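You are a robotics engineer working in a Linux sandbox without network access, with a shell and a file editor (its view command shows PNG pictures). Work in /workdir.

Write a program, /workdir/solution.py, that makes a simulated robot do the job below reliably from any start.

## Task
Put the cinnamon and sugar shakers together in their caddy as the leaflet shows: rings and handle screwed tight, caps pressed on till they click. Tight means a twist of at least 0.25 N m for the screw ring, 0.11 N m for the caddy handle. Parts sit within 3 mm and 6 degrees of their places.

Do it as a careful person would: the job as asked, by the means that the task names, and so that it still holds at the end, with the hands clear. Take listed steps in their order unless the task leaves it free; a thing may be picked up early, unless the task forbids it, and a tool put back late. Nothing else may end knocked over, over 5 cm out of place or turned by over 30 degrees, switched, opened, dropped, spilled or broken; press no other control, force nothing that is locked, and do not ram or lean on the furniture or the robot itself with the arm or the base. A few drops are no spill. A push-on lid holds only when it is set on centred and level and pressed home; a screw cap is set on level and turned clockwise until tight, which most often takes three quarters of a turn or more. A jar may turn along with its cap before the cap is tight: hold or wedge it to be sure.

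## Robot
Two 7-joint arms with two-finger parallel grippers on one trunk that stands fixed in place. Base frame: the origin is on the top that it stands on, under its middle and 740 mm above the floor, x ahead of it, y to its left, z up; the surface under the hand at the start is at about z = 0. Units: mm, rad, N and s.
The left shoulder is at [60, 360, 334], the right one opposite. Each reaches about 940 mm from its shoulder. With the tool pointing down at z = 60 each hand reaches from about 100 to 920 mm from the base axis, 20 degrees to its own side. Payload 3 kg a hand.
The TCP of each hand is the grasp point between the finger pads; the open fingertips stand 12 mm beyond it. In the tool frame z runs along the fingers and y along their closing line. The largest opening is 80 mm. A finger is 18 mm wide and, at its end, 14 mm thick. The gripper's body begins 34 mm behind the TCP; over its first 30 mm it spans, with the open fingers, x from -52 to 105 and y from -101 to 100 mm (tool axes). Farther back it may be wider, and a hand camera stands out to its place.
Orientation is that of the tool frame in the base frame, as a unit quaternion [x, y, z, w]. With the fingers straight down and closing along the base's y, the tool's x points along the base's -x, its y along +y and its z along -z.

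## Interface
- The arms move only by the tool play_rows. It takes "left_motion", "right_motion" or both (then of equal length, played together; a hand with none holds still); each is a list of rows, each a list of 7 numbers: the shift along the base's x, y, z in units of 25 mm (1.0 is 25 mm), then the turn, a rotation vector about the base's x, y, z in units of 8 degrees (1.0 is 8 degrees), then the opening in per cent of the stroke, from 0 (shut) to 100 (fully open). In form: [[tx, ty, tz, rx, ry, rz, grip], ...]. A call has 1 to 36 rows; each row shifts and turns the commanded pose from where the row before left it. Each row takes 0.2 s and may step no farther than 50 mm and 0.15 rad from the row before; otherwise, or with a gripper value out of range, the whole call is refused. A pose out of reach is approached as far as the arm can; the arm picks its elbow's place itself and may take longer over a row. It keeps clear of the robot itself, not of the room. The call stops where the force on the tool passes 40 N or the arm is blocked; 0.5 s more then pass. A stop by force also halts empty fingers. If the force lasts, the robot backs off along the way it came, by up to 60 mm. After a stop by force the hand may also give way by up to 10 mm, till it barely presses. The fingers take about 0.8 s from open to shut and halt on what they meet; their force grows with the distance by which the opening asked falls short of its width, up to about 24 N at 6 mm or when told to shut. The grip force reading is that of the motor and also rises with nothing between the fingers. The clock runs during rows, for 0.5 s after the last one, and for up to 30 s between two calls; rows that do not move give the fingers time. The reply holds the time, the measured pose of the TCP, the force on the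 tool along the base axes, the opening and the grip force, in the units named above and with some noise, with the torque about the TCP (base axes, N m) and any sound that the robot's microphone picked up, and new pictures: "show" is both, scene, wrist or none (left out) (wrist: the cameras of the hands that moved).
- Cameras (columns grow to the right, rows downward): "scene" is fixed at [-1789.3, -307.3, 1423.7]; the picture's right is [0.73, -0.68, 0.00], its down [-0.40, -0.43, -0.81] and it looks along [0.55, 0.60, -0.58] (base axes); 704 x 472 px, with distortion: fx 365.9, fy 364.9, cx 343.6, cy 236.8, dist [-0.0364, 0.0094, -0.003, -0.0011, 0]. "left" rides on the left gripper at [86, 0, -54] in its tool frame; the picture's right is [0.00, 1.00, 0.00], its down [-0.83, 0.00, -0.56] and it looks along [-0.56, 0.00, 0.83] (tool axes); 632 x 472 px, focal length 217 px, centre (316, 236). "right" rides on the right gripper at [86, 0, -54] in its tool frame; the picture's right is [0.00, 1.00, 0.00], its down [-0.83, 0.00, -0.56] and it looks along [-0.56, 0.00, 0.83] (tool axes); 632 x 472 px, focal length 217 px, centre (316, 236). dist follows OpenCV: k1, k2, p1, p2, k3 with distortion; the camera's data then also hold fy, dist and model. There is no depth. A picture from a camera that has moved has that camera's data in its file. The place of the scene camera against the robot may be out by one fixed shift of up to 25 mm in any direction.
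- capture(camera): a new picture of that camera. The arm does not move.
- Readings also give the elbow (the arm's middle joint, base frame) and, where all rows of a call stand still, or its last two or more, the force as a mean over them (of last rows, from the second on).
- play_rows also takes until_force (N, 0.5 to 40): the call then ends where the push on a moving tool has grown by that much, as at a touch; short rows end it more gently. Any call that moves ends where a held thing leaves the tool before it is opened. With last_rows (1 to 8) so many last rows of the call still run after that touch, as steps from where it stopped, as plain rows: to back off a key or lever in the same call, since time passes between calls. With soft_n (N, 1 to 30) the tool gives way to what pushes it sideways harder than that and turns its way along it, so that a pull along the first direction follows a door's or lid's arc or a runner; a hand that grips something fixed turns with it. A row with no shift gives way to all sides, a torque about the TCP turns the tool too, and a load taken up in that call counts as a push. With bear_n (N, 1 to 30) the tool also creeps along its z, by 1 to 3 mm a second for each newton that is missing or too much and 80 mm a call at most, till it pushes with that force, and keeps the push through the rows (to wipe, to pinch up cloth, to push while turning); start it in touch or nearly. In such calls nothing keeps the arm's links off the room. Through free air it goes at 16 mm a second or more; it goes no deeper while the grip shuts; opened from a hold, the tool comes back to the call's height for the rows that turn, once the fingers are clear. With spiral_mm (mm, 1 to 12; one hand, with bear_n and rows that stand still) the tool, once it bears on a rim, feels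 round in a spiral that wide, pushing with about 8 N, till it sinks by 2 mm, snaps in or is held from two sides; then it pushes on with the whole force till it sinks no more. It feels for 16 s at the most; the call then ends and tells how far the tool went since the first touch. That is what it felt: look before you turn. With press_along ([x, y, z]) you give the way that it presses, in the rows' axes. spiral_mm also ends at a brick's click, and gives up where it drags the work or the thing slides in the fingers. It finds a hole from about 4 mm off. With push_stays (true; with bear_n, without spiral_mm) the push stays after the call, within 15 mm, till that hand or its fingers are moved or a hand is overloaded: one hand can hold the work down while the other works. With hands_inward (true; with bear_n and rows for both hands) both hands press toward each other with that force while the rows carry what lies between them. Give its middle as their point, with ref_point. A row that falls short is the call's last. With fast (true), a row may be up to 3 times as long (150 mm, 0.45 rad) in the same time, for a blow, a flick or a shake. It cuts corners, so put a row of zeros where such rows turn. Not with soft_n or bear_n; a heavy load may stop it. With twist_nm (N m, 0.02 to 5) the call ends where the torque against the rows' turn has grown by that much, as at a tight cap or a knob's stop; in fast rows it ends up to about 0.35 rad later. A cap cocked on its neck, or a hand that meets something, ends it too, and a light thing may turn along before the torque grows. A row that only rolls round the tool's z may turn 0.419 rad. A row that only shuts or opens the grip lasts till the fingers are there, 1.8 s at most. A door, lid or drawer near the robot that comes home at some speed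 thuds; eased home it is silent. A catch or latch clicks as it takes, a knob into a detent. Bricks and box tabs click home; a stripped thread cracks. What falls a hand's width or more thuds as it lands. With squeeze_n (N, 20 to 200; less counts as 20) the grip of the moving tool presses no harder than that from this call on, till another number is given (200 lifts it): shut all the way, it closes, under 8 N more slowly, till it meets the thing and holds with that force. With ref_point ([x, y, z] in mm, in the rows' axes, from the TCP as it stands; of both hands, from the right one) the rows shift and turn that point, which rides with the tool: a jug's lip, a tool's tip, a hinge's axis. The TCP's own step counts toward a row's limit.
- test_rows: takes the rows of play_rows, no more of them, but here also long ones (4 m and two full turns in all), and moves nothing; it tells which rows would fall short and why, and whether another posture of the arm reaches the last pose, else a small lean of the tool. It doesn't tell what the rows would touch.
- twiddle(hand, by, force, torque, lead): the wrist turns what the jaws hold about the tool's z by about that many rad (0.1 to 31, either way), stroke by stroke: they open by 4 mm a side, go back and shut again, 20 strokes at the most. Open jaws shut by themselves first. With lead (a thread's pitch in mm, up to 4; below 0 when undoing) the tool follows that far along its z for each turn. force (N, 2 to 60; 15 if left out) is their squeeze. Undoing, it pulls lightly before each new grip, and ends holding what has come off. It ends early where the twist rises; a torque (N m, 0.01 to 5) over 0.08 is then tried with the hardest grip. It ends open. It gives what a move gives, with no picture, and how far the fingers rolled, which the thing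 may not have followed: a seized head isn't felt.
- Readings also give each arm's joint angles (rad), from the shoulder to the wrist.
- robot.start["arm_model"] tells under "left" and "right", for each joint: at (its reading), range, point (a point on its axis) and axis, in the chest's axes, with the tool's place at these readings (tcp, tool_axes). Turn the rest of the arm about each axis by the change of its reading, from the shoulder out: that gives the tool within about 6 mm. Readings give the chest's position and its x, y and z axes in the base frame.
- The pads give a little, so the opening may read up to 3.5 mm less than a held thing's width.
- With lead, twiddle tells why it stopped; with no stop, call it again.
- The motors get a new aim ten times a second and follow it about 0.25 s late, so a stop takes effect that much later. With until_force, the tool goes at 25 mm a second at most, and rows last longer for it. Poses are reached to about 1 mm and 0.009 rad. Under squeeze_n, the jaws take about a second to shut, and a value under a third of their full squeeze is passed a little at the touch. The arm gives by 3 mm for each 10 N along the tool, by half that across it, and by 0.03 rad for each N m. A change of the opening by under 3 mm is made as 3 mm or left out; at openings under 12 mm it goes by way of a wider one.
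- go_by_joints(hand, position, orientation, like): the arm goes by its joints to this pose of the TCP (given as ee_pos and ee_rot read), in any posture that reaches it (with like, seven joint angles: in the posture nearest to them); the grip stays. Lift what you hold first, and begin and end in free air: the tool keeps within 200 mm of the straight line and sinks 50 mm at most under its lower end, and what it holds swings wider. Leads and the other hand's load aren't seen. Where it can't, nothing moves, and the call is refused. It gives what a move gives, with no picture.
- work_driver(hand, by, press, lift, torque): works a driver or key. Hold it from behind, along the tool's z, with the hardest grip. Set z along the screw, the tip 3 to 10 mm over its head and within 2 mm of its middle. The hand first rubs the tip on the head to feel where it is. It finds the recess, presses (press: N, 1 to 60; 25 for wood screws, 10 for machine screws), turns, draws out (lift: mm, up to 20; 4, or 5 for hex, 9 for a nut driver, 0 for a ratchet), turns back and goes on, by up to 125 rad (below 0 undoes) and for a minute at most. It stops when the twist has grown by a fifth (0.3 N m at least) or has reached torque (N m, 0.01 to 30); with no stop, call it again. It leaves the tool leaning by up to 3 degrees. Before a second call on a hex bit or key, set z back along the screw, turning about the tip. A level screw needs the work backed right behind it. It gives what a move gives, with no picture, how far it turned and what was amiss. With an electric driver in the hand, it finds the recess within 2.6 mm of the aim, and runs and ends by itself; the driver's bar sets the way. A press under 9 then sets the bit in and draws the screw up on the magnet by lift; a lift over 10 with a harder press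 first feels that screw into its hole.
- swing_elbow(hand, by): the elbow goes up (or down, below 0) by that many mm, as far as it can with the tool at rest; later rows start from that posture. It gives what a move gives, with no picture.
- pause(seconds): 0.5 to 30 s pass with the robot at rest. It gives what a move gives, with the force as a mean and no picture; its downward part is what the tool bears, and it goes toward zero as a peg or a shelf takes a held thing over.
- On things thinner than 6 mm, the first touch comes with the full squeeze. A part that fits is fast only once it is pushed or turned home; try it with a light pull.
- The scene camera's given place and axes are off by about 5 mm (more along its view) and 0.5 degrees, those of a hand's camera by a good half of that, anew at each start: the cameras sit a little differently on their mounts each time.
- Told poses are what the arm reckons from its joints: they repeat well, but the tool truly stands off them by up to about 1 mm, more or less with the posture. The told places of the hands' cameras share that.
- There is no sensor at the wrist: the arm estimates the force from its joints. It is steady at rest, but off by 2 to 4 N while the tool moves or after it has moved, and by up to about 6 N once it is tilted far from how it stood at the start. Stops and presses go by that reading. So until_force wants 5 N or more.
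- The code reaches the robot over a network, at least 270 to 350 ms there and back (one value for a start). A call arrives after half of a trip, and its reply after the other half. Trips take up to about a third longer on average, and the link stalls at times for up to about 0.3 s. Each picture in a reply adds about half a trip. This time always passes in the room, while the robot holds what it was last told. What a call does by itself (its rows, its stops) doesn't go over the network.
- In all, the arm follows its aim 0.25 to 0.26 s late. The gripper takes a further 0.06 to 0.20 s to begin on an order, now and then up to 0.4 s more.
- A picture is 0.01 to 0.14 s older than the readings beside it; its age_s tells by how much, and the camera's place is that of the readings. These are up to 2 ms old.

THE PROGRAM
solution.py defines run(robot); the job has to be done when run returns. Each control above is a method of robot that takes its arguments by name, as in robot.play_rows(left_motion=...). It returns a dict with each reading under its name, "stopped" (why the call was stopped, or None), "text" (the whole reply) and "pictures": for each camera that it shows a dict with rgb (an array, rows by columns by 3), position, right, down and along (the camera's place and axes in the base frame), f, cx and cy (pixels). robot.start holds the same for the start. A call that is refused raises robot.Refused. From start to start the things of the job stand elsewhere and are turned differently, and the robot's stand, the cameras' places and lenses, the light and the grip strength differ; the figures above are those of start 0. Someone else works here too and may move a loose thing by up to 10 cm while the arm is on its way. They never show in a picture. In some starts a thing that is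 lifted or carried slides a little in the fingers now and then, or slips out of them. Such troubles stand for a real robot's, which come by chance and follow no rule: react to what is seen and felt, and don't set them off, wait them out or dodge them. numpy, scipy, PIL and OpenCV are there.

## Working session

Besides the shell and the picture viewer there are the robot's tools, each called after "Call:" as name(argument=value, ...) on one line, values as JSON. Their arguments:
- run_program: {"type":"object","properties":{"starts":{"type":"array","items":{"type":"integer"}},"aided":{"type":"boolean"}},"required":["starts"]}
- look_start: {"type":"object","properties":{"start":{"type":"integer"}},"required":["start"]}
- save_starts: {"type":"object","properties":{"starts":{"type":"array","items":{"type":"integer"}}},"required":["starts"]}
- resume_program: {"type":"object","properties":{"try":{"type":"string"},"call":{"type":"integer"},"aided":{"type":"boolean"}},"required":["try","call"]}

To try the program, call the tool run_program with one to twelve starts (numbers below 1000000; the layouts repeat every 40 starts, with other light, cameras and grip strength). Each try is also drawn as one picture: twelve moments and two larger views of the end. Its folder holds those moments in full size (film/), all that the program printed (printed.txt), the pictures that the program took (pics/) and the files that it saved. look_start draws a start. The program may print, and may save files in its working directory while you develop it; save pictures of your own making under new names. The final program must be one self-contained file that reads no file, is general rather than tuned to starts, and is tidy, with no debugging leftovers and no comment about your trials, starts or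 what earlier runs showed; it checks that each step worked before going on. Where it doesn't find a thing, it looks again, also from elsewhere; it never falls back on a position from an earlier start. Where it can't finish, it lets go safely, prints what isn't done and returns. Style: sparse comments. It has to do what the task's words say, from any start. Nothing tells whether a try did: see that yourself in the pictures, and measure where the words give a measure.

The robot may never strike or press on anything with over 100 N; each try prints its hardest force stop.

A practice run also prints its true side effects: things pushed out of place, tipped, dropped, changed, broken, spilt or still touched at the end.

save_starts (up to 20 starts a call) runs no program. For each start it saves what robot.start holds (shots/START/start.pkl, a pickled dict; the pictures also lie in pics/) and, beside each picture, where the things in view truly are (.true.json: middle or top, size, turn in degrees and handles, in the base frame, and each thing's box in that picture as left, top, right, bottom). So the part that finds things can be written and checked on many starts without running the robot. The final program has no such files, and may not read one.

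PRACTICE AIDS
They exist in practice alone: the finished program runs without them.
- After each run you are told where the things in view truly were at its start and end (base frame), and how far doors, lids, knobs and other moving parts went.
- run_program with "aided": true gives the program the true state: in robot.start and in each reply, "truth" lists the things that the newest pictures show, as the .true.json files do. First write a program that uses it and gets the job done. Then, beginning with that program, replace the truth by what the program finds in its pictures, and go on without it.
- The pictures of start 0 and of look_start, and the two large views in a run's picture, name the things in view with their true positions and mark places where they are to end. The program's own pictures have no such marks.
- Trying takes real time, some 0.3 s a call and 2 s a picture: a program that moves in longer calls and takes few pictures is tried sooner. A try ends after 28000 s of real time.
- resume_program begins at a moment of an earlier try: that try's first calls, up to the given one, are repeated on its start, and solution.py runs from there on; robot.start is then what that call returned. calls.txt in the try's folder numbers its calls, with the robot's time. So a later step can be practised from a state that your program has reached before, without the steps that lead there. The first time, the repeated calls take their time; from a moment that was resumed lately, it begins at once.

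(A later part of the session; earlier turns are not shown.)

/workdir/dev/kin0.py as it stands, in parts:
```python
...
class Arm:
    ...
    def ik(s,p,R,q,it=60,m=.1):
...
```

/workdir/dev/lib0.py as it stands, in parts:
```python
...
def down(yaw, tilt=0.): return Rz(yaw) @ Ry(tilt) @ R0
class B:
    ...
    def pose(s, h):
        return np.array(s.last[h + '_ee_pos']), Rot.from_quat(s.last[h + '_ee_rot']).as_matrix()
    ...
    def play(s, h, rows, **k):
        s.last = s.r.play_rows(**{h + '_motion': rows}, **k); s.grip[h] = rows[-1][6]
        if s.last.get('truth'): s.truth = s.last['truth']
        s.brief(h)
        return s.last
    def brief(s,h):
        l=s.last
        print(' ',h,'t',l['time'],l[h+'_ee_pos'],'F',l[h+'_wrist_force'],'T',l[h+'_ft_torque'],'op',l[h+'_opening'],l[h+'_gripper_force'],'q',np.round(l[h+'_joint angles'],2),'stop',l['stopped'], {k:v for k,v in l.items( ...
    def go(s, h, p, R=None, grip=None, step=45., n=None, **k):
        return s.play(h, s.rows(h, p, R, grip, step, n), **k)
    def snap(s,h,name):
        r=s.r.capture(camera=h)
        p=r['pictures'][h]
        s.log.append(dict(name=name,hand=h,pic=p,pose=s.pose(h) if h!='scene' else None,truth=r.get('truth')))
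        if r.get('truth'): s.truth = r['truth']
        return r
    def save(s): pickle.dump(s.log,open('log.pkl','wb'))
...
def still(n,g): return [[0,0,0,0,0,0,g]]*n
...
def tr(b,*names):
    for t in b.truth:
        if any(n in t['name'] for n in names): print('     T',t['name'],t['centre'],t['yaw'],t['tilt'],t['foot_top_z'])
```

Call:
resume_program(try="runs/012_start4", call=175, aided=true)

```text
start 4: the program ran to its end; ended at 460 s after 58 calls; force stops 0; side effects: duo handle is still touched; picture: runs/016_start4/film.png
truly, at the start (base frame, mm): shaker caddy middle [340.0, 49.0, 19.0], turned -6.0 degrees; cinnamon shaker middle [188.0, -172.0, 41.0], turned -20.0 degrees; gold sieve middle [370.0, -118.0, 12.0], turned -164.0 degrees; sugar shaker middle [104.0, 165.0, 41.0], turned 67.0 degrees; silver sieve middle [204.0, 96.0, 12.0], turned -48.0 degrees; screw ring middle [400.0, -224.0, 7.0], turned -164.0 degrees; brown cap middle [272.0, -207.0, 8.0], turned 159.0 degrees; screw ring middle [368.0, 389.0, 7.0], turned 180.0 degrees; white cap middle [148.0, 6.0, 8.0], turned -113.0 degrees; caddy handle middle [272.0, 174.0, 77.0], turned 90.0 degrees; leaflet middle [608.0, -87.0, 133.0], turned -88.0 degrees; handle holder middle [272.0, 174.0, 15.0], turned -90.0 degrees; candied cherry middle [373.0, -495.0, 14.0], turned 20.0 degrees; candied orange middle [374.0, -563.0, 12.0], turned -15.0 degrees; candied cherry middle [317.0, -498.0, 14.0], turned -1.0 degrees
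truly, at the end (base frame, mm): shaker caddy middle [341.0, 50.0, 19.0], turned -7.0 degrees; cinnamon shaker middle [296.0, 55.0, 49.0], turned -157.0 degrees; sugar shaker middle [104.0, 165.0, 41.0], turned 67.0 degrees; silver sieve middle [204.0, 96.0, 12.0], turned -48.0 degrees; screw ring middle [296.0, 55.0, 86.0], turned -80.0 degrees; brown cap middle [296.0, 55.0, 104.0], turned 157.0 degrees; screw ring middle [368.0, 389.0, 7.0], turned 180.0 degrees; white cap middle [148.0, 6.0, 8.0], turned -113.0 degrees; caddy handle middle [341.0, 50.0, 98.0], turned -17.0 degrees; handle holder middle [272.0, 174.0, 15.0], turned -90.0 degrees; leaflet middle [608.0, -87.0, 133.0], turned -88.0 degrees
0)]
1 yaw 78.3 [340.7, 49.6, 153.6] F [-0.4, 0.4, 8.8] Tz 0.08 1.23 None [] [(19.0, -4.0), (100.0, -29.0)]
2 yaw 78.2 [340.7, 49.2, 149.0] F [-0.3, -2.0, 8.9] Tz 0.08 1.239 None [] [(19.0, -5.0), (100.0, 139.0)]
3 yaw 78.3 [341.2, 48.8, 145.2] F [2.5, -1.1, 7.5] Tz 0.08 1.239 None [] [(19.0, -5.0), (99.0, -53.0)]
4 yaw 78.0 [341.8, 49.0, 139.4] F [3.2, -5.2, 9.1] Tz 0.11 1.241 None [] [(19.0, -7.0), (99.0, 114.0)]
5 yaw 78.3 [342.5, 49.1, 135.9] F [4.2, -4.0, 7.3] Tz 0.17 1.243 None [] [(19.0, -7.0), (98.0, -12.0)]
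6 yaw 78.2 [341.7, 49.0, 135.8] F [1.3, -2.4, 8.7] Tz 0.12 1.248 None [] [(19.0, -7.0), (98.0, -23.0)]
7 yaw 78.4 [341.8, 48.7, 135.6] F [2.4, -3.0, 8.6] Tz 0.2 1.246 None [] [(19.0, -7.0), (98.0, -35.0)]
8 yaw 78.1 [341.8, 48.5, 135.6] F [3.1, -1.7, 7.5] Tz 0.09 1.255 None [] [(19.0, -7.0), (98.0, -45.0)]
9 yaw 78.3 [341.5, 48.9, 135.6] F [3.1, -2.8, 9.2] Tz 0.09 1.255 None [] [(19.0, -7.0), (98.0, -51.0)]
back yaw 158.4 [341.2, 49.9, 135.6] F [0.8, -0.5, 10.0] Tz 0.06 -0.08 None [] [(19.0, -7.0), (98.0, 24.0)]
0 yaw 155.2 [341.2, 49.9, 135.6] F [3.2, -0.6, 12.4] Tz 0.11 -0.03 None [] [(19.0, -7.0), (98.0, 21.0)]
1 yaw 152.1 [341.2, 49.9, 135.6] F [2.4, -3.0, 14.1] Tz 0.07 0.023 None [] [(19.0, -7.0), (98.0, 18.0)]
2 yaw 149.2 [341.2, 49.8, 135.6] F [2.0, -1.3, 12.1] Tz 0.1 0.07 None [] [(19.0, -7.0), (98.0, 15.0)]
3 yaw 146.2 [341.3, 49.8, 135.6] F [1.3, -2.7, 15.1] Tz 0.06 0.122 None [] [(19.0, -7.0), (98.0, 12.0)]
4 yaw 143.1 [341.4, 49.9, 135.5] F [1.1, -4.2, 16.4] Tz 0.11 0.173 None [] [(19.0, -7.0), (98.0, 9.0)]
5 yaw 140.1 [341.4, 49.9, 135.5] F [0.4, -4.0, 16.7] Tz 0.08 0.22 None [] [(19.0, -7.0), (98.0, 6.0)]
6 yaw 137.4 [341.5, 49.9, 135.5] F [0.1, -4.7, 19.0] Tz 0.04 0.267 None [] [(19.0, -7.0), (98.0, 4.0)]
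7 yaw 134.2 [341.6, 49.9, 135.5] F [-0.9, -5.2, 21.4] Tz 0.08 0.319 None [] [(19.0, -7.0), (98.0, 1.0)]
8 yaw 131.4 [341.6, 49.8, 135.5] F [0.2, -5.3, 21.7] Tz 0.1 0.368 None [] [(19.0, -7.0), (98.0, -2.0)]
9 yaw 128.3 [341.6, 49.8, 135.5] F [-0.5, -4.8, 21.0] Tz 0.07 0.419 None [] [(19.0, -7.0), (98.0, -5.0)]
10 yaw 125.4 [341.7, 49.7, 135.6] F [-1.4, -6.5, 21.2] Tz 0.12 0.468 None [] [(19.0, -7.0), (98.0, -8.0)]
11 yaw 122.3 [341.8, 49.7, 135.6] F [-2.2, -7.7, 23.7] Tz 0.08 0.518 None [] [(19.0, -7.0), (98.0, -11.0)]
12 yaw 119.5 [341.8, 49.7, 135.5] F [-2.4, -6.6, 24.1] Tz 0.08 0.565 None [] [(19.0, -7.0), (98.0, -14.0)]
13 yaw 116.5 [341.8, 49.6, 135.5] F [-3.3, -7.4, 25.8] Tz 0.09 0.616 None [] [(19.0, -7.0), (98.0, -17.0)]
```

```bash
cd /workdir; head -13 runs/016_start4/printed.txt | cut -c1-190
```

```text
0 yaw 78.0 [340.1, 49.0, 162.0] F [-3.3, -3.6, 7.8] Tz 0.06 1.23 None [] [(19.0, -6.0), (101.0, -5.0)]
0 yaw 77.9 [340.9, 49.6, 158.5] F [-0.5, -1.0, 8.1] Tz 0.06 1.236 None [] [(19.0, -4.0), (101.0, 163.0)]
1 yaw 78.3 [340.7, 49.6, 153.6] F [-0.4, 0.4, 8.8] Tz 0.08 1.23 None [] [(19.0, -4.0), (100.0, -29.0)]
2 yaw 78.2 [340.7, 49.2, 149.0] F [-0.3, -2.0, 8.9] Tz 0.08 1.239 None [] [(19.0, -5.0), (100.0, 139.0)]
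3 yaw 78.3 [341.2, 48.8, 145.2] F [2.5, -1.1, 7.5] Tz 0.08 1.239 None [] [(19.0, -5.0), (99.0, -53.0)]
4 yaw 78.0 [341.8, 49.0, 139.4] F [3.2, -5.2, 9.1] Tz 0.11 1.241 None [] [(19.0, -7.0), (99.0, 114.0)]
5 yaw 78.3 [342.5, 49.1, 135.9] F [4.2, -4.0, 7.3] Tz 0.17 1.243 None [] [(19.0, -7.0), (98.0, -12.0)]
6 yaw 78.2 [341.7, 49.0, 135.8] F [1.3, -2.4, 8.7] Tz 0.12 1.248 None [] [(19.0, -7.0), (98.0, -23.0)]
7 yaw 78.4 [341.8, 48.7, 135.6] F [2.4, -3.0, 8.6] Tz 0.2 1.246 None [] [(19.0, -7.0), (98.0, -35.0)]
8 yaw 78.1 [341.8, 48.5, 135.6] F [3.1, -1.7, 7.5] Tz 0.09 1.255 None [] [(19.0, -7.0), (98.0, -45.0)]
9 yaw 78.3 [341.5, 48.9, 135.6] F [3.1, -2.8, 9.2] Tz 0.09 1.255 None [] [(19.0, -7.0), (98.0, -51.0)]
back yaw 158.4 [341.2, 49.9, 135.6] F [0.8, -0.5, 10.0] Tz 0.06 -0.08 None [] [(19.0, -7.0), (98.0, 24.0)]
0 yaw 155.2 [341.2, 49.9, 135.6] F [3.2, -0.6, 12.4] Tz 0.11 -0.03 None [] [(19.0, -7.0), (98.0, 21.0)]
```

```bash
cd /workdir; cat > dev/e8.py <<'E'
def run(robot):
    b=B(robot); b.grip['right']=0
    b.brief=lambda h:None
    def rep(r,k):
        R=Rot.from_quat(r['right_ee_rot']).as_matrix()
        print(k,r['time'],'yaw %.1f'%(np.degrees(np.arctan2(R[1,1],R[0,1]))),r['right_ee_pos'],'F',r['right_wrist_force'],'Tz',r['right_ft_torque'][2],r['right_opening'],r['right_gripper_force'],r['stopped'] and r['stopped'][:60],[l for l in r['text'].split('\n') if not l.startswith(('left','right','chest','head','time','stop'))],[(t['centre'][2],t['yaw']) for t in r['truth'] if abs(t['centre'][1]-50)<10 and 'handle' in t['name']])
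    r=b.play('right',[[0,0,0,0,0,-1,0]]*12+still(2,0),bear_n=8,twist_nm=0.25); rep(r,0)
    def back(n=12):
      z=b.pose('right')[0][2]
      rep(b.play('right',still(1,50)),'open'); dz=z-b.pose('right')[0][2]; rep(b.play('right',[[0,0,dz/25/n,0,0,2,50]]*n),'back'); rep(b.play('right',still(1,0)),'shut')
    for k in range(2):
      back()
      r=b.play('right',[[0,0,0,0,0,-1,0]]*24+still(2,0),bear_n=8,twist_nm=0.2); rep(r,k)
    back(6)
    for i in range(3):
      r=robot.twiddle(hand='right',by=20,force=15,torque=0.16,lead=1.25); rep(r,'tw'); print([l for l in r['text'].split('\n') if l.startswith('right') and ':' in l and not l.startswith('right_')])
E
cat dev/lib0.py dev/e8.py > solution.py
```

```text
(no output)
```

Call:
resume_program(try="runs/012_start4", call=175, aided=true)

```text
start 4: the program ran to its end; ended at 417 s after 15 calls; force stops 0; side effects: none; picture: runs/017_start4/film.png
truly, at the start (base frame, mm): shaker caddy middle [340.0, 49.0, 19.0], turned -6.0 degrees; cinnamon shaker middle [188.0, -172.0, 41.0], turned -20.0 degrees; gold sieve middle [370.0, -118.0, 12.0], turned -164.0 degrees; sugar shaker middle [104.0, 165.0, 41.0], turned 67.0 degrees; silver sieve middle [204.0, 96.0, 12.0], turned -48.0 degrees; screw ring middle [400.0, -224.0, 7.0], turned -164.0 degrees; brown cap middle [272.0, -207.0, 8.0], turned 159.0 degrees; screw ring middle [368.0, 389.0, 7.0], turned 180.0 degrees; white cap middle [148.0, 6.0, 8.0], turned -113.0 degrees; caddy handle middle [272.0, 174.0, 77.0], turned 90.0 degrees; leaflet middle [608.0, -87.0, 133.0], turned -88.0 degrees; handle holder middle [272.0, 174.0, 15.0], turned -90.0 degrees; candied cherry middle [373.0, -495.0, 14.0], turned 20.0 degrees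; candied orange middle [374.0, -563.0, 12.0], turned -15.0 degrees; candied cherry middle [317.0, -498.0, 14.0], turned -1.0 degrees
truly, at the end (base frame, mm): shaker caddy middle [340.0, 47.0, 19.0], turned -7.0 degrees; cinnamon shaker middle [295.0, 52.0, 49.0], turned -156.0 degrees; sugar shaker middle [104.0, 165.0, 41.0], turned 67.0 degrees; silver sieve middle [204.0, 96.0, 12.0], turned -48.0 degrees; screw ring middle [295.0, 52.0, 86.0], turned -80.0 degrees; brown cap middle [296.0, 52.0, 104.0], turned 158.0 degrees; screw ring middle [368.0, 389.0, 7.0], turned 180.0 degrees; white cap middle [148.0, 6.0, 8.0], turned -113.0 degrees; caddy handle middle [340.0, 47.0, 98.0], turned 93.0 degrees; handle holder middle [272.0, 174.0, 15.0], turned -90.0 degrees; leaflet middle [608.0, -87.0, 133.0], turned -88.0 degrees
0 290.5 yaw 78.0 [340.1, 49.0, 162.0] F [-3.3, -3.6, 7.8] Tz 0.06 27.8 32.1 None [] [(101.0, -5.0)]
open 292.2 yaw 78.0 [340.1, 48.8, 161.9] F [-0.6, -0.7, 0.6] Tz 0.07 39.7 0.1 None [] [(101.0, -5.0)]
back 295.4 yaw -89.5 [339.4, 48.9, 158.9] F [-1.7, -0.1, 0.7] Tz 0.18 39.7 0.1 None [] [(101.0, -5.0)]
shut 296.8 yaw -89.9 [339.4, 48.8, 158.9] F [-1.6, -1.3, 0.6] Tz 0.19 27.8 32.1 None [] [(101.0, -5.0)]
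0 302.9 yaw 77.9 [340.9, 49.6, 158.5] F [-0.5, -1.0, 8.1] Tz 0.06 27.8 32.0 None [] [(101.0, 163.0)]
open 304.5 yaw 77.9 [340.9, 49.6, 158.4] F [-0.9, -0.8, 0.6] Tz 0.05 40.0 0.1 None [] [(101.0, 163.0)]
back 307.8 yaw -89.4 [339.7, 49.3, 154.4] F [-0.5, 0.0, 0.7] Tz 0.12 40.0 0.1 None [] [(101.0, 163.0)]
shut 309.0 yaw -89.8 [339.6, 49.5, 154.3] F [-0.7, 1.0, 0.7] Tz 0.14 27.8 31.5 None [] [(101.0, 163.0)]
1 315.4 yaw 78.3 [340.7, 49.6, 153.6] F [-0.4, 0.4, 8.8] Tz 0.08 27.8 31.9 None [] [(100.0, -29.0)]
open 317.1 yaw 78.3 [340.7, 49.6, 153.5] F [-1.2, -0.5, -0.2] Tz 0.1 40.0 0.0 None [] [(100.0, -29.0)]
back 319.2 yaw 174.7 [339.6, 48.9, 150.1] F [-2.0, -1.6, 1.0] Tz 0.01 40.0 0.1 None [] [(100.0, -29.0)]
shut 320.4 yaw 174.3 [339.9, 48.8, 150.1] F [-0.4, -1.8, 0.8] Tz 0.02 28.1 32.0 None [] [(100.0, -29.0)]
tw 391.5 yaw 179.7 [340.6, 47.3, 148.1] F [0.2, -1.4, 0.1] Tz 0.15 43.8 0.0 the twist at the wrist rose to the torque asked for ['fingers rolled: 16.511', 'strokes: 8'] [(98.0, 96.0)]
[]
tw 404.2 yaw 176.9 [340.5, 47.2, 147.9] F [-1.5, -0.4, 1.2] Tz 0.1 43.8 0.0 the twist at the wrist rose to the torque asked for ['fingers rolled: 0.035', 'strokes: 2'] [(98.0, 94.0)]
[]
tw 416.9 yaw 173.9 [340.2, 47.0, 147.8] F [-1.4, 0.2, 1.8] Tz 0.01 43.5 0.0 the twist at the wrist rose to the torque asked for ['fingers rolled: 0.035', 'strokes: 2'] [(98.0, 93.0)]
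[]
```

```bash
cd /workdir; tail -1 runs/017_start4/calls.txt; cat > dev/e8.py <<'E'
def run(robot):
    b=B(robot); b.grip['right']=0
    b.brief=lambda h:None
    def rep(r,k):
        R=Rot.from_quat(r['right_ee_rot']).as_matrix()
        print(k,'yaw %.1f'%(np.degrees(np.arctan2(R[1,1],R[0,1]))),r['right_ee_pos'],'F',r['right_wrist_force'],'Tz',r['right_ft_torque'][2],r['stopped'] and r['stopped'][:60],[l for l in r['text'].split('\n') if not l.startswith(('left','right','chest','head','time','stop'))],[(t['centre'][2],t['yaw'],t['tilt']) for t in r['truth'] if abs(t['centre'][1]-50)<10 and ('caddy' in t['name'] or 'cap' in t['name'])])
    b.play('right',[[0,0,0,0,0,1,55]]*5)
    rep(b.play('right',[[0,0,0,0,0,-1,55]]*2+still(4,55)),'free')
    rep(b.play('right',still(1,0)),'shut')
    for i in range(10):
        r=b.play('right',[[0,0,0,0,0,-.125,0]]*2+still(4,0),bear_n=20); rep(r,i)
    b.play('right',still(1,50)); p,R=b.pose('right'); b.go('right',p+[0,0,80])
    R=down(np.radians(84+0))
    b.go('right',[295.5,52,220],R,grip=0)
    b.go('right',[295.5,52,135],R,grip=0,step=20)
    rep(b.go('right',[295.5,52,118],R,step=2,until_force=6),'touch')
    for f in (8,12,16,20,25,30):
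        rep(b.play('right',still(8,0),bear_n=f),f)
    b.go('right',[295.5,52,160],R,grip=100); b.snap('right','a'); rep(b.last,'end'); tr(b,'brown'); b.save()
E
cat dev/lib0.py dev/e8.py > solution.py
```

```text
190 416.9 s twiddle
```

Call:
resume_program(try="runs/017_start4", call=190, aided=true)

```text
start 4: the program ran to its end; ended at 468 s after 26 calls; force stops 0; side effects: duo handle is still touched; picture: runs/018_start4/film.png
truly, at the start (base frame, mm): shaker caddy middle [340.0, 49.0, 19.0], turned -6.0 degrees; cinnamon shaker middle [188.0, -172.0, 41.0], turned -20.0 degrees; gold sieve middle [370.0, -118.0, 12.0], turned -164.0 degrees; sugar shaker middle [104.0, 165.0, 41.0], turned 67.0 degrees; silver sieve middle [204.0, 96.0, 12.0], turned -48.0 degrees; screw ring middle [400.0, -224.0, 7.0], turned -164.0 degrees; brown cap middle [272.0, -207.0, 8.0], turned 159.0 degrees; screw ring middle [368.0, 389.0, 7.0], turned 180.0 degrees; white cap middle [148.0, 6.0, 8.0], turned -113.0 degrees; caddy handle middle [272.0, 174.0, 77.0], turned 90.0 degrees; leaflet middle [608.0, -87.0, 133.0], turned -88.0 degrees; handle holder middle [272.0, 174.0, 15.0], turned -90.0 degrees; candied cherry middle [373.0, -495.0, 14.0], turned 20.0 degrees; candied orange middle [374.0, -563.0, 12.0], turned -15.0 degrees; candied cherry middle [317.0, -498.0, 14.0], turned -1.0 degrees
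truly, at the end (base frame, mm): shaker caddy middle [345.0, 49.0, 34.0], turned -8.0 degrees; cinnamon shaker middle [307.0, 53.0, 72.0], turned -157.0 degrees; gold sieve middle [316.0, 53.0, 117.0], turned 106.0 degrees; sugar shaker middle [104.0, 165.0, 41.0], turned 67.0 degrees; silver sieve middle [204.0, 96.0, 12.0], turned -48.0 degrees; screw ring middle [314.0, 52.0, 108.0], turned -81.0 degrees; brown cap middle [318.0, 52.0, 126.0], turned 156.0 degrees; screw ring middle [368.0, 389.0, 7.0], turned 180.0 degrees; white cap middle [148.0, 6.0, 8.0], turned -113.0 degrees; caddy handle middle [360.0, 47.0, 111.0], turned 89.0 degrees; handle holder middle [272.0, 174.0, 15.0], turned -90.0 degrees; leaflet middle [608.0, -87.0, 133.0], turned -88.0 degrees

shut yaw -162.2 [340.0, 46.9, 147.5] F [-1.2, -2.3, -0.2] Tz 0.18 None [] [(19.0, -6.0, 0), (104.0, 158.0, 0), (98.0, 93.0, 0)]
0 yaw -163.9 [340.1, 47.0, 147.5] F [-6.3, -6.8, 20.1] Tz 0.31 None [] [(19.0, -6.0, 0), (104.0, 158.0, 0), (98.0, 92.0, 0)]
1 yaw -165.5 [340.2, 47.1, 147.4] F [-5.8, -7.1, 20.1] Tz 0.4 None [] [(19.0, -6.0, 0), (104.0, 158.0, 0), (98.0, 90.0, 0)]
2 yaw -167.7 [340.2, 47.5, 147.2] F [-6.3, -7.8, 22.0] Tz 0.43 None [] [(19.0, -7.0, 0), (104.0, 158.0, 0), (98.0, 90.0, 0)]
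3 yaw -169.0 [340.2, 47.6, 147.0] F [-5.6, -5.7, 19.9] Tz 0.63 None [] [(19.0, -7.0, 0), (104.0, 157.0, 0), (98.0, 90.0, 0)]
4 yaw -171.0 [340.1, 48.1, 146.8] F [-5.8, -6.7, 19.7] Tz 0.74 None [] [(19.0, -7.0, 0), (104.0, 157.0, 0), (98.0, 90.0, 0)]
5 yaw -172.9 [340.1, 48.2, 146.5] F [-5.3, -3.9, 20.1] Tz 0.72 None [] [(19.0, -7.0, 0), (104.0, 157.0, 0), (98.0, 89.0, 0)]
6 yaw -175.1 [340.2, 48.3, 146.3] F [-4.4, -1.6, 17.7] Tz 0.65 None [] [(19.0, -7.0, 0), (104.0, 157.0, 0), (98.0, 89.0, 0)]
7 yaw -177.1 [340.4, 48.2, 146.2] F [-4.3, -4.5, 18.8] Tz 0.71 None [] [(19.0, -7.0, 0), (104.0, 157.0, 0), (98.0, 89.0, 0)]
8 yaw -179.0 [340.5, 48.3, 146.0] F [-5.4, -5.5, 22.2] Tz 0.68 None [] [(19.0, -7.0, 0), (104.0, 157.0, 0), (98.0, 89.0, 0)]
9 yaw 178.9 [340.5, 48.3, 145.8] F [-4.7, -4.8, 18.7] Tz 0.64 None [] [(19.0, -7.0, 0), (104.0, 157.0, 0), (98.0, 89.0, 0)]
touch yaw 174.0 [295.5, 52.4, 135.0] F [-0.6, -1.2, 1.5] Tz 0.11 stopped in row 3 (right hand): the force on the tool changed [] [(19.0, -7.0, 0), (104.0, 157.0, 0), (98.0, 89.0, 0)]
8 yaw 173.8 [295.8, 52.7, 134.3] F [-1.4, -3.7, 7.7] Tz 0.06 None [] [(19.0, -7.0, 0), (104.0, 157.0, 0), (98.0, 89.0, 0)]
12 yaw 173.7 [295.9, 52.9, 134.2] F [-1.9, -3.6, 12.8] Tz 0.04 None [] [(19.0, -7.0, 0), (104.0, 157.0, 0), (98.0, 89.0, 0)]
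16 yaw 173.7 [296.1, 53.0, 134.1] F [-3.0, -4.6, 15.3] Tz 0.04 None [] [(19.0, -7.0, 0), (104.0, 157.0, 0), (98.0, 89.0, 0)]
20 yaw 173.6 [296.3, 53.1, 133.9] F [-3.4, -6.1, 19.5] Tz 0.01 None [] [(19.0, -7.0, 0), (104.0, 157.0, 0), (98.0, 89.0, 0)]
25 yaw 173.6 [296.6, 53.4, 134.0] F [-2.9, -7.4, 24.7] Tz 0.01 None [] [(19.0, -7.0, 0), (104.0, 157.0, 0), (98.0, 89.0, 0)]
30 yaw 173.5 [297.0, 53.6, 133.7] F [-4.8, -8.4, 29.6] Tz -0.08 None [] [(19.0, -7.0, 0), (104.0, 157.0, 0), (98.0, 89.0, 0)]
end yaw 174.2 [292.1, 51.6, 150.2] F [-6.9, -2.7, 8.9] Tz 0.15 None [] [(34.0, -8.0, 11), (126.0, 156.0, 11), (111.0, 89.0, 11)]
     T brown cap [318.0, 52.0, 126.0] 156.0 11 [113.0, 139.0]
```

```bash
cd /workdir; grep -n "258.\|259.\|260.5" runs/012_start4/calls.txt; cat > dev/e9.py <<'E'
def run(robot):
    b=B(robot); b.grip['left']=0
    b.brief=lambda h:None
    def rep(r,k):
        print(k,r['left_ee_pos'],'F',r['left_wrist_force'],r['left_opening'],r['stopped'] and r['stopped'][:60],[l for l in r['text'].split('\n') if not l.startswith(('left','right','chest','head','time','stop'))],[k for k in r if not k.startswith(('left','right','chest','head'))][5:],[(t['centre'],t['foot_top_z'],t['tilt']) for t in r['truth'] if 'brown' in t['name']])
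    b.play('left',still(1,75)); p,R=b.pose('left'); rep(b.go('left',p+[0,0,30]),'up'); b.play('left',still(1,0))
    rep(b.go('left',p+[0,0,0],step=2,until_force=6),'touch')
    for f in (8,12,16,20,25,30):
        rep(b.play('left',still(8,0),bear_n=f),f)
    rep(b.go('left',p+[0,0,40]),'up'); b.play('left',still(1,100)); b.snap('left','a'); b.save()
E
cat dev/lib0.py dev/e9.py > solution.py
```

```text
157:157 258.4 s play_rows
158:158 258.7 s capture
159:159 260.5 s play_rows
```

Call:
resume_program(try="runs/012_start4", call=158, aided=true)

```text
start 4: the program ran to its end; ended at 284 s after 13 calls; force stops 0; side effects: none; picture: runs/019_start4/film.png
truly, at the start (base frame, mm): shaker caddy middle [340.0, 49.0, 19.0], turned -6.0 degrees; cinnamon shaker middle [188.0, -172.0, 41.0], turned -20.0 degrees; gold sieve middle [370.0, -118.0, 12.0], turned -164.0 degrees; sugar shaker middle [104.0, 165.0, 41.0], turned 67.0 degrees; silver sieve middle [204.0, 96.0, 12.0], turned -48.0 degrees; screw ring middle [400.0, -224.0, 7.0], turned -164.0 degrees; brown cap middle [272.0, -207.0, 8.0], turned 159.0 degrees; screw ring middle [368.0, 389.0, 7.0], turned 180.0 degrees; white cap middle [148.0, 6.0, 8.0], turned -113.0 degrees; caddy handle middle [272.0, 174.0, 77.0], turned 90.0 degrees; leaflet middle [608.0, -87.0, 133.0], turned -88.0 degrees; handle holder middle [272.0, 174.0, 15.0], turned -90.0 degrees; candied cherry middle [373.0, -495.0, 14.0], turned 20.0 degrees; candied orange middle [374.0, -563.0, 12.0], turned -15.0 degrees; candied cherry middle [317.0, -498.0, 14.0], turned -1.0 degrees
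truly, at the end (base frame, mm): shaker caddy middle [340.0, 49.0, 19.0], turned -6.0 degrees; cinnamon shaker middle [297.0, 52.0, 49.0], turned -155.0 degrees; sugar shaker middle [104.0, 165.0, 41.0], turned 67.0 degrees; silver sieve middle [204.0, 96.0, 12.0], turned -48.0 degrees; screw ring middle [297.0, 52.0, 86.0], turned -79.0 degrees; brown cap middle [297.0, 52.0, 103.0], turned 159.0 degrees; screw ring middle [368.0, 389.0, 7.0], turned 180.0 degrees; white cap middle [148.0, 6.0, 8.0], turned -113.0 degrees; caddy handle middle [272.0, 174.0, 77.0], turned 90.0 degrees; handle holder middle [272.0, 174.0, 15.0], turned -90.0 degrees; candied cherry middle [373.0, -495.0, 14.0], turned 20.0 degrees; candied cherry middle [317.0, -498.0, 14.0], turned -1.0 degrees; candied orange middle [374.0, -563.0, 12.0], turned -15.0 degrees; fruit dish middle [317.0, -530.0, 6.0], turned -90.0 degrees; candied pumpkin strip middle [319.0, -562.0, 11.0], turned 9.0 degrees; candied orange middle [261.0, -497.0, 12.0], turned 18.0 degrees
up [296.1, 52.0, 139.8] F [1.7, -2.4, -2.2] 59.4 None [] [] [([296.0, 53.0, 104.0], [96.0, 112.0], 0)]
touch [296.1, 51.5, 124.3] F [0.9, -5.1, 1.2] 0.0 stopped in row 10 (left hand): the force on the tool changed [] ['pictures'] [([296.0, 53.0, 104.0], [96.0, 112.0], 0)]
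8 [296.8, 51.1, 124.1] F [-1.5, -2.9, 9.3] 0.0 None [] [] [([296.0, 53.0, 104.0], [96.0, 112.0], 0)]
12 [296.7, 51.1, 123.8] F [-0.1, -3.2, 13.9] 0.0 None [] [] [([296.0, 53.0, 104.0], [96.0, 112.0], 0)]
16 [296.9, 51.0, 122.8] F [-2.1, -3.3, 14.8] 0.0 None ['heard: snap'] ['pictures'] [([297.0, 53.0, 103.0], [95.0, 111.0], 0)]
20 [296.7, 50.5, 122.8] F [-2.7, -0.7, 19.6] 0.0 None [] [] [([296.0, 52.0, 103.0], [95.0, 111.0], 0)]
25 [297.1, 50.6, 122.7] F [-2.6, -0.6, 23.3] 0.0 None [] [] [([297.0, 52.0, 103.0], [95.0, 111.0], 0)]
30 [297.0, 50.5, 122.8] F [-4.1, 2.1, 29.6] 0.0 None [] [] [([297.0, 52.0, 103.0], [95.0, 111.0], 0)]
up [295.0, 53.8, 138.3] F [-0.4, -5.1, -0.5] 0.0 None [] [] [([297.0, 52.0, 103.0], [95.0, 111.0], 0)]
```

```bash
mkdir -p /workdir/src; cd /workdir
cat > dev/e10.py <<'E'
def run(robot):
    b=B(robot); rad=np.radians
    A={h:Arm(robot.start,h) for h in('left','right')}
    def q_for(h,p,R):
        q,ok,P=A[h].ik(np.array(p,float),R[None],np.array([[0,0,0,2.2,0,1,0.]])); return q[0]
    def gj(h,p,R):
        b.last=robot.go_by_joints(hand=h,position=list(map(float,p)),orientation=list(Rot.from_matrix(R).as_quat()),like=list(q_for(h,p,R))); b.brief(h)
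    for h in('left','right'):
        p,R=b.pose(h); b.go(h,[p[0],p[1],380],R)
    for h,sg in(('left',1),('right',-1)):
        gj(h,[300,sg*720,380],down(sg*rad(55)))
    for h,ys in(('right',(-350,-120)),('left',(110,340,570))):
        views=[(y,x,t) for y in ys for x,t in((390,24),(230,34))]
        for y,x,t in views:
            R=down(0,rad(t)); p=np.array([x,y,350.])-R@[86,0,-54]
            b.go(h,p,R); b.snap(h,f'{x}_{y}')
        sg=1 if h=='left' else -1
        gj(h,[300,sg*720,380],down(sg*rad(55)))
    b.save()
E
cat dev/lib0.py dev/kin0.py dev/e10.py > solution.py
```

```text
(no output)
```

Call:
run_program(starts=[31,16], aided=true)

```text
start 31: the program ran to its end; ended at 45 s after 26 calls; force stops 0; side effects: none; picture: runs/020_start31/film.png
truly, at the start (base frame, mm): shaker caddy middle [367.0, 363.0, 19.0], turned -143.0 degrees; cinnamon shaker middle [262.0, 612.0, 41.0], turned -152.0 degrees; gold sieve middle [164.0, 720.0, 12.0], turned -119.0 degrees; sugar shaker middle [382.0, 617.0, 41.0], turned -71.0 degrees; silver sieve middle [314.0, 512.0, 12.0], turned 82.0 degrees; screw ring middle [395.0, 157.0, 7.0], turned 21.0 degrees; brown cap middle [181.0, 162.0, 8.0], turned 6.0 degrees; screw ring middle [129.0, 501.0, 7.0], turned -179.0 degrees; white cap middle [272.0, 695.0, 8.0], turned 142.0 degrees; caddy handle middle [377.0, 743.0, 77.0], turned 66.0 degrees; candied cherry middle [373.0, 5.0, 14.0], turned 20.0 degrees; fruit dish middle [317.0, -30.0, 6.0], turned -90.0 degrees; leaflet middle [623.0, -280.0, 133.0], turned -90.0 degrees; leaflet middle [605.0, 473.0, 133.0], turned -93.0 degrees; handle holder middle [377.0, 743.0, 15.0], turned -114.0 degrees
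truly, at the end (base frame, mm): shaker caddy middle [367.0, 363.0, 19.0], turned -143.0 degrees; cinnamon shaker middle [262.0, 612.0, 41.0], turned -152.0 degrees; gold sieve middle [164.0, 720.0, 12.0], turned -119.0 degrees; sugar shaker middle [382.0, 617.0, 41.0], turned -71.0 degrees; silver sieve middle [314.0, 512.0, 12.0], turned 82.0 degrees; screw ring middle [395.0, 157.0, 7.0], turned 21.0 degrees; brown cap middle [181.0, 162.0, 8.0], turned 6.0 degrees; screw ring middle [129.0, 501.0, 7.0], turned -179.0 degrees; white cap middle [272.0, 695.0, 8.0], turned 142.0 degrees; caddy handle middle [377.0, 743.0, 77.0], turned 66.0 degrees; paper crown middle [302.0, -675.0, 20.0], turned -90.0 degrees; handle holder middle [377.0, 743.0, 15.0], turned -114.0 degrees; candied orange middle [319.0, -564.0, 12.0], turned 21.0 degrees; fruit dish middle [317.0, -530.0, 6.0], turned -90.0 degrees
  left t 0.9 [68.8, 779.8, 380.7] F [-1.8, -1.0, -1.1] T [0.24, -0.22, -0.09] op 79.9 0.0 q [-1.52 -0.43 -0.03  2.38 -0.01  1.18 -1.54] stop None {}
  right t 2.5 [547.1, 71.4, 380.6] F [-0.3, 1.0, -0.7] T [-0.08, -0.02, -0.02] op 79.9 0.0 q [ 0.65  0.3   0.09  1.55 -0.02  1.3   0.74] stop None {}
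  left t 5.8 [300.2, 720.4, 379.5] F [-0.4, 1.5, 0.5] T [-0.08, -0.2, -0.03] op 79.9 0.1 q [-0.47 -0.43 -0.46  2.34 -0.21  1.2   0.15] stop None {}
  right t 9.4 [301.0, -720.2, 379.8] F [-0.3, 1.3, -1.0] T [-0.19, 0.14, 0.13] op 79.9 0.0 q [-0.46 -0.43 -0.46  2.34 -0.2   1.2   0.15] stop None {}
  right t 13.0 [445.8, -350.7, 266.2] F [-0.8, -0.3, -0.4] T [0.16, -0.02, 0.05] op 79.9 0.0 q [ 0.04 -0.15 -0.02  2.38  0.01  1.33  0.02] stop None {}
  right t 15.9 [271.7, -349.5, 257.1] F [-0.8, -0.8, -0.7] T [0.21, -0.04, 0.05] op 79.9 0.0 q [ 0.04 -0.57 -0.01  2.79  0.01  1.51  0.03] stop None {}
  right t 19.5 [445.7, -120.6, 265.9] F [0.1, -0.9, -1.9] T [0.02, 0.08, -0.04] op 79.9 0.1 q [0.24 0.02 0.24 2.18 0.19 1.32 0.4 ] stop None {}
  right t 21.7 [271.4, -120.2, 256.7] F [0.4, -1.1, 0.2] T [0.25, -0.2, 0.01] op 79.9 0.1 q [ 0.34 -0.32  0.3   2.58  0.43  1.4   0.42] stop None {}
  right t 25.3 [301.1, -719.0, 380.3] F [0.2, -0.2, 0.2] T [-0.05, 0.13, 0.14] op 79.9 0.0 q [-0.48 -0.43 -0.44  2.34 -0.19  1.2   0.14] stop None {}
  left t 29.3 [446.3, 108.7, 265.8] F [-0.3, -0.5, 0.7] T [0.03, 0.0, -0.04] op 79.9 0.0 q [0.21 0.03 0.29 2.17 0.2  1.32 0.41] stop None {}
  left t 31.4 [271.5, 110.6, 256.6] F [-2.7, 0.0, 0.2] T [0.04, -0.27, -0.02] op 79.9 0.0 q [ 0.31 -0.3   0.35  2.56  0.44  1.4   0.42] stop None {}
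  left t 34.2 [446.6, 340.9, 265.9] F [-3.3, 1.2, 0.2] T [-0.08, -0.43, -0.02] op 79.9 0.0 q [ 0.   -0.14  0.04  2.37  0.03  1.34  0.03] stop None {}
  left t 36.5 [271.2, 339.3, 257.5] F [-1.4, -0.4, 0.4] T [0.14, -0.18, 0.0] op 79.9 0.1 q [ 0.02 -0.57  0.04  2.79  0.05  1.51  0.03] stop None {}
  left t 39.3 [447.3, 570.6, 265.6] F [-4.0, 0.5, 0.1] T [-0.11, -0.47, 0.07] op 79.9 0.1 q [-0.2  -0.01 -0.22  2.22 -0.18  1.33 -0.35] stop None {}
  left t 41.5 [270.3, 569.6, 257.6] F [-1.9, -1.1, -1.0] T [0.18, -0.23, 0.06] op 79.9 0.1 q [-0.3  -0.38 -0.28  2.63 -0.4   1.42 -0.36] stop None {}
  left t 44.5 [300.6, 719.6, 379.7] F [0.4, -2.7, -0.5] T [0.34, -0.04, -0.04] op 79.9 0.0 q [-0.47 -0.43 -0.46  2.34 -0.2   1.2   0.15] stop None {}

start 16: the program ran to its end; ended at 44 s after 26 calls; force stops 0; side effects: none; picture: runs/020_start16/film.png
truly, at the start (base frame, mm): shaker caddy middle [360.0, -409.0, 19.0], turned -80.0 degrees; gold sieve middle [382.0, 49.0, 12.0], turned 149.0 degrees; sugar shaker middle [107.0, 101.0, 41.0], turned 45.0 degrees; silver sieve middle [191.0, -276.0, 12.0], turned 48.0 degrees; screw ring middle [131.0, -453.0, 7.0], turned 80.0 degrees; brown cap middle [396.0, -38.0, 8.0], turned 15.0 degrees; screw ring middle [228.0, 81.0, 7.0], turned 153.0 degrees; white cap middle [293.0, -138.0, 8.0], turned -64.0 degrees; leaflet middle [578.0, -95.0, 133.0], turned -86.0 degrees; candied cherry middle [373.0, -595.0, 14.0], turned 20.0 degrees; candied cherry middle [317.0, -598.0, 14.0], turned -1.0 degrees; candied orange middle [261.0, -597.0, 12.0], turned 18.0 degrees; fruit dish middle [317.0, -630.0, 6.0], turned -90.0 degrees; candied orange middle [374.0, -663.0, 12.0], turned -15.0 degrees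; candied pumpkin strip middle [319.0, -662.0, 11.0], turned 9.0 degrees; candied fig middle [257.0, -661.0, 18.0], turned -15.0 degrees
truly, at the end (base frame, mm): shaker caddy middle [360.0, -409.0, 19.0], turned -80.0 degrees; gold sieve middle [382.0, 49.0, 12.0], turned 149.0 degrees; sugar shaker middle [107.0, 101.0, 41.0], turned 45.0 degrees; silver sieve middle [191.0, -276.0, 12.0], turned 48.0 degrees; screw ring middle [131.0, -453.0, 7.0], turned 80.0 degrees; brown cap middle [396.0, -38.0, 8.0], turned 15.0 degrees; screw ring middle [228.0, 81.0, 7.0], turned 153.0 degrees; white cap middle [293.0, -138.0, 8.0], turned -64.0 degrees; caddy handle middle [316.0, 218.0, 77.0], turned 125.0 degrees; candied fig middle [257.0, -661.0, 18.0], turned -15.0 degrees; candied pumpkin strip middle [319.0, -662.0, 11.0], turned 9.0 degrees; candied orange middle [374.0, -663.0, 12.0], turned -15.0 degrees; candied cherry middle [317.0, -598.0, 14.0], turned -1.0 degrees; fruit dish middle [317.0, -630.0, 6.0], turned -90.0 degrees; candied orange middle [261.0, -597.0, 12.0], turned 18.0 degrees; candied cherry middle [373.0, -595.0, 14.0], turned 20.0 degrees
  left t 1.3 [549.1, -110.0, 380.0] F [-1.8, 0.2, -1.2] T [-0.01, -0.39, -0.07] op 80.1 0.1 q [ 0.28  0.46  0.63  1.4  -0.27  1.36  0.92] stop None {}
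  right t 2.7 [399.9, -438.7, 380.7] F [0.2, 0.2, -1.2] T [-0.08, 0.02, -0.14] op 80.1 0.0 q [-0.28 -0.66  0.05  2.56  0.03  1.24 -0.26] stop None {}
  left t 6.3 [300.7, 719.5, 380.2] F [-0.4, -0.1, -0.5] T [0.02, -0.13, 0.0] op 80.1 0.1 q [-0.46 -0.43 -0.46  2.34 -0.2   1.2   0.14] stop None {}
  right t 9.0 [301.1, -719.3, 379.8] F [0.5, -0.5, 1.2] T [-0.11, 0.04, -0.01] op 80.1 0.1 q [-0.47 -0.43 -0.45  2.34 -0.2   1.2   0.15] stop None {}
  right t 12.6 [445.9, -352.8, 266.4] F [2.0, 0.2, -0.8] T [-0.05, 0.04, 0.06] op 80.1 0.1 q [ 0.02 -0.15 -0.01  2.37  0.01  1.34  0.01] stop None {}
  right t 15.6 [271.1, -348.2, 257.0] F [1.3, -0.4, 0.2] T [0.06, -0.02, -0.09] op 80.1 0.2 q [ 0.04 -0.57  0.    2.79  0.02  1.52  0.03] stop None {}
  right t 18.5 [446.9, -119.7, 265.6] F [0.9, 0.7, -1.0] T [-0.04, 0.02, 0.12] op 80.1 0.1 q [0.23 0.02 0.25 2.18 0.19 1.32 0.4 ] stop None {}
  right t 20.7 [271.7, -120.5, 257.6] F [2.8, 0.2, 0.0] T [-0.07, 0.15, 0.06] op 80.1 0.0 q [ 0.33 -0.32  0.31  2.58  0.43  1.4   0.42] stop None {}
  right t 23.6 [299.7, -720.8, 380.4] F [0.2, 0.5, 0.0] T [-0.14, -0.07, -0.09] op 80.1 0.0 q [-0.46 -0.43 -0.47  2.34 -0.2   1.2   0.14] stop None {}
  left t 28.2 [446.0, 112.2, 266.6] F [-0.3, -0.3, 0.7] T [-0.05, -0.23, 0.0] op 80.1 0.0 q [0.21 0.03 0.29 2.18 0.19 1.32 0.41] stop None {}
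  left t 31.1 [271.6, 108.5, 256.1] F [0.0, -0.7, 0.9] T [0.15, -0.13, 0.11] op 80.1 0.1 q [ 0.31 -0.3   0.35  2.56  0.44  1.39  0.43] stop None {}
  left t 34.1 [446.2, 340.0, 265.9] F [-0.9, -1.1, 0.1] T [0.03, -0.24, 0.0] op 80.1 0.1 q [ 0.   -0.14  0.04  2.37  0.02  1.34  0.03] stop None {}
  left t 36.3 [270.7, 340.1, 256.8] F [-0.1, -0.5, -1.0] T [0.13, -0.11, 0.14] op 80.1 0.1 q [ 0.02 -0.58  0.04  2.79  0.05  1.51  0.03] stop None {}
  left t 39.1 [447.2, 570.1, 266.5] F [0.0, -0.9, -0.5] T [0.1, -0.14, 0.07] op 80.1 0.1 q [-0.2  -0.01 -0.22  2.22 -0.18  1.33 -0.35] stop None {}
  left t 41.3 [270.7, 569.2, 257.3] F [-0.1, -0.4, -0.6] T [0.2, -0.09, 0.06] op 80.1 0.0 q [-0.3  -0.38 -0.28  2.63 -0.39  1.42 -0.36] stop None {}
  left t 43.5 [300.1, 720.5, 380.1] F [-0.3, -0.7, -1.2] T [0.16, -0.13, -0.01] op 80.1 0.1 q [-0.47 -0.43 -0.46  2.34 -0.19  1.2   0.15] stop None {}
```

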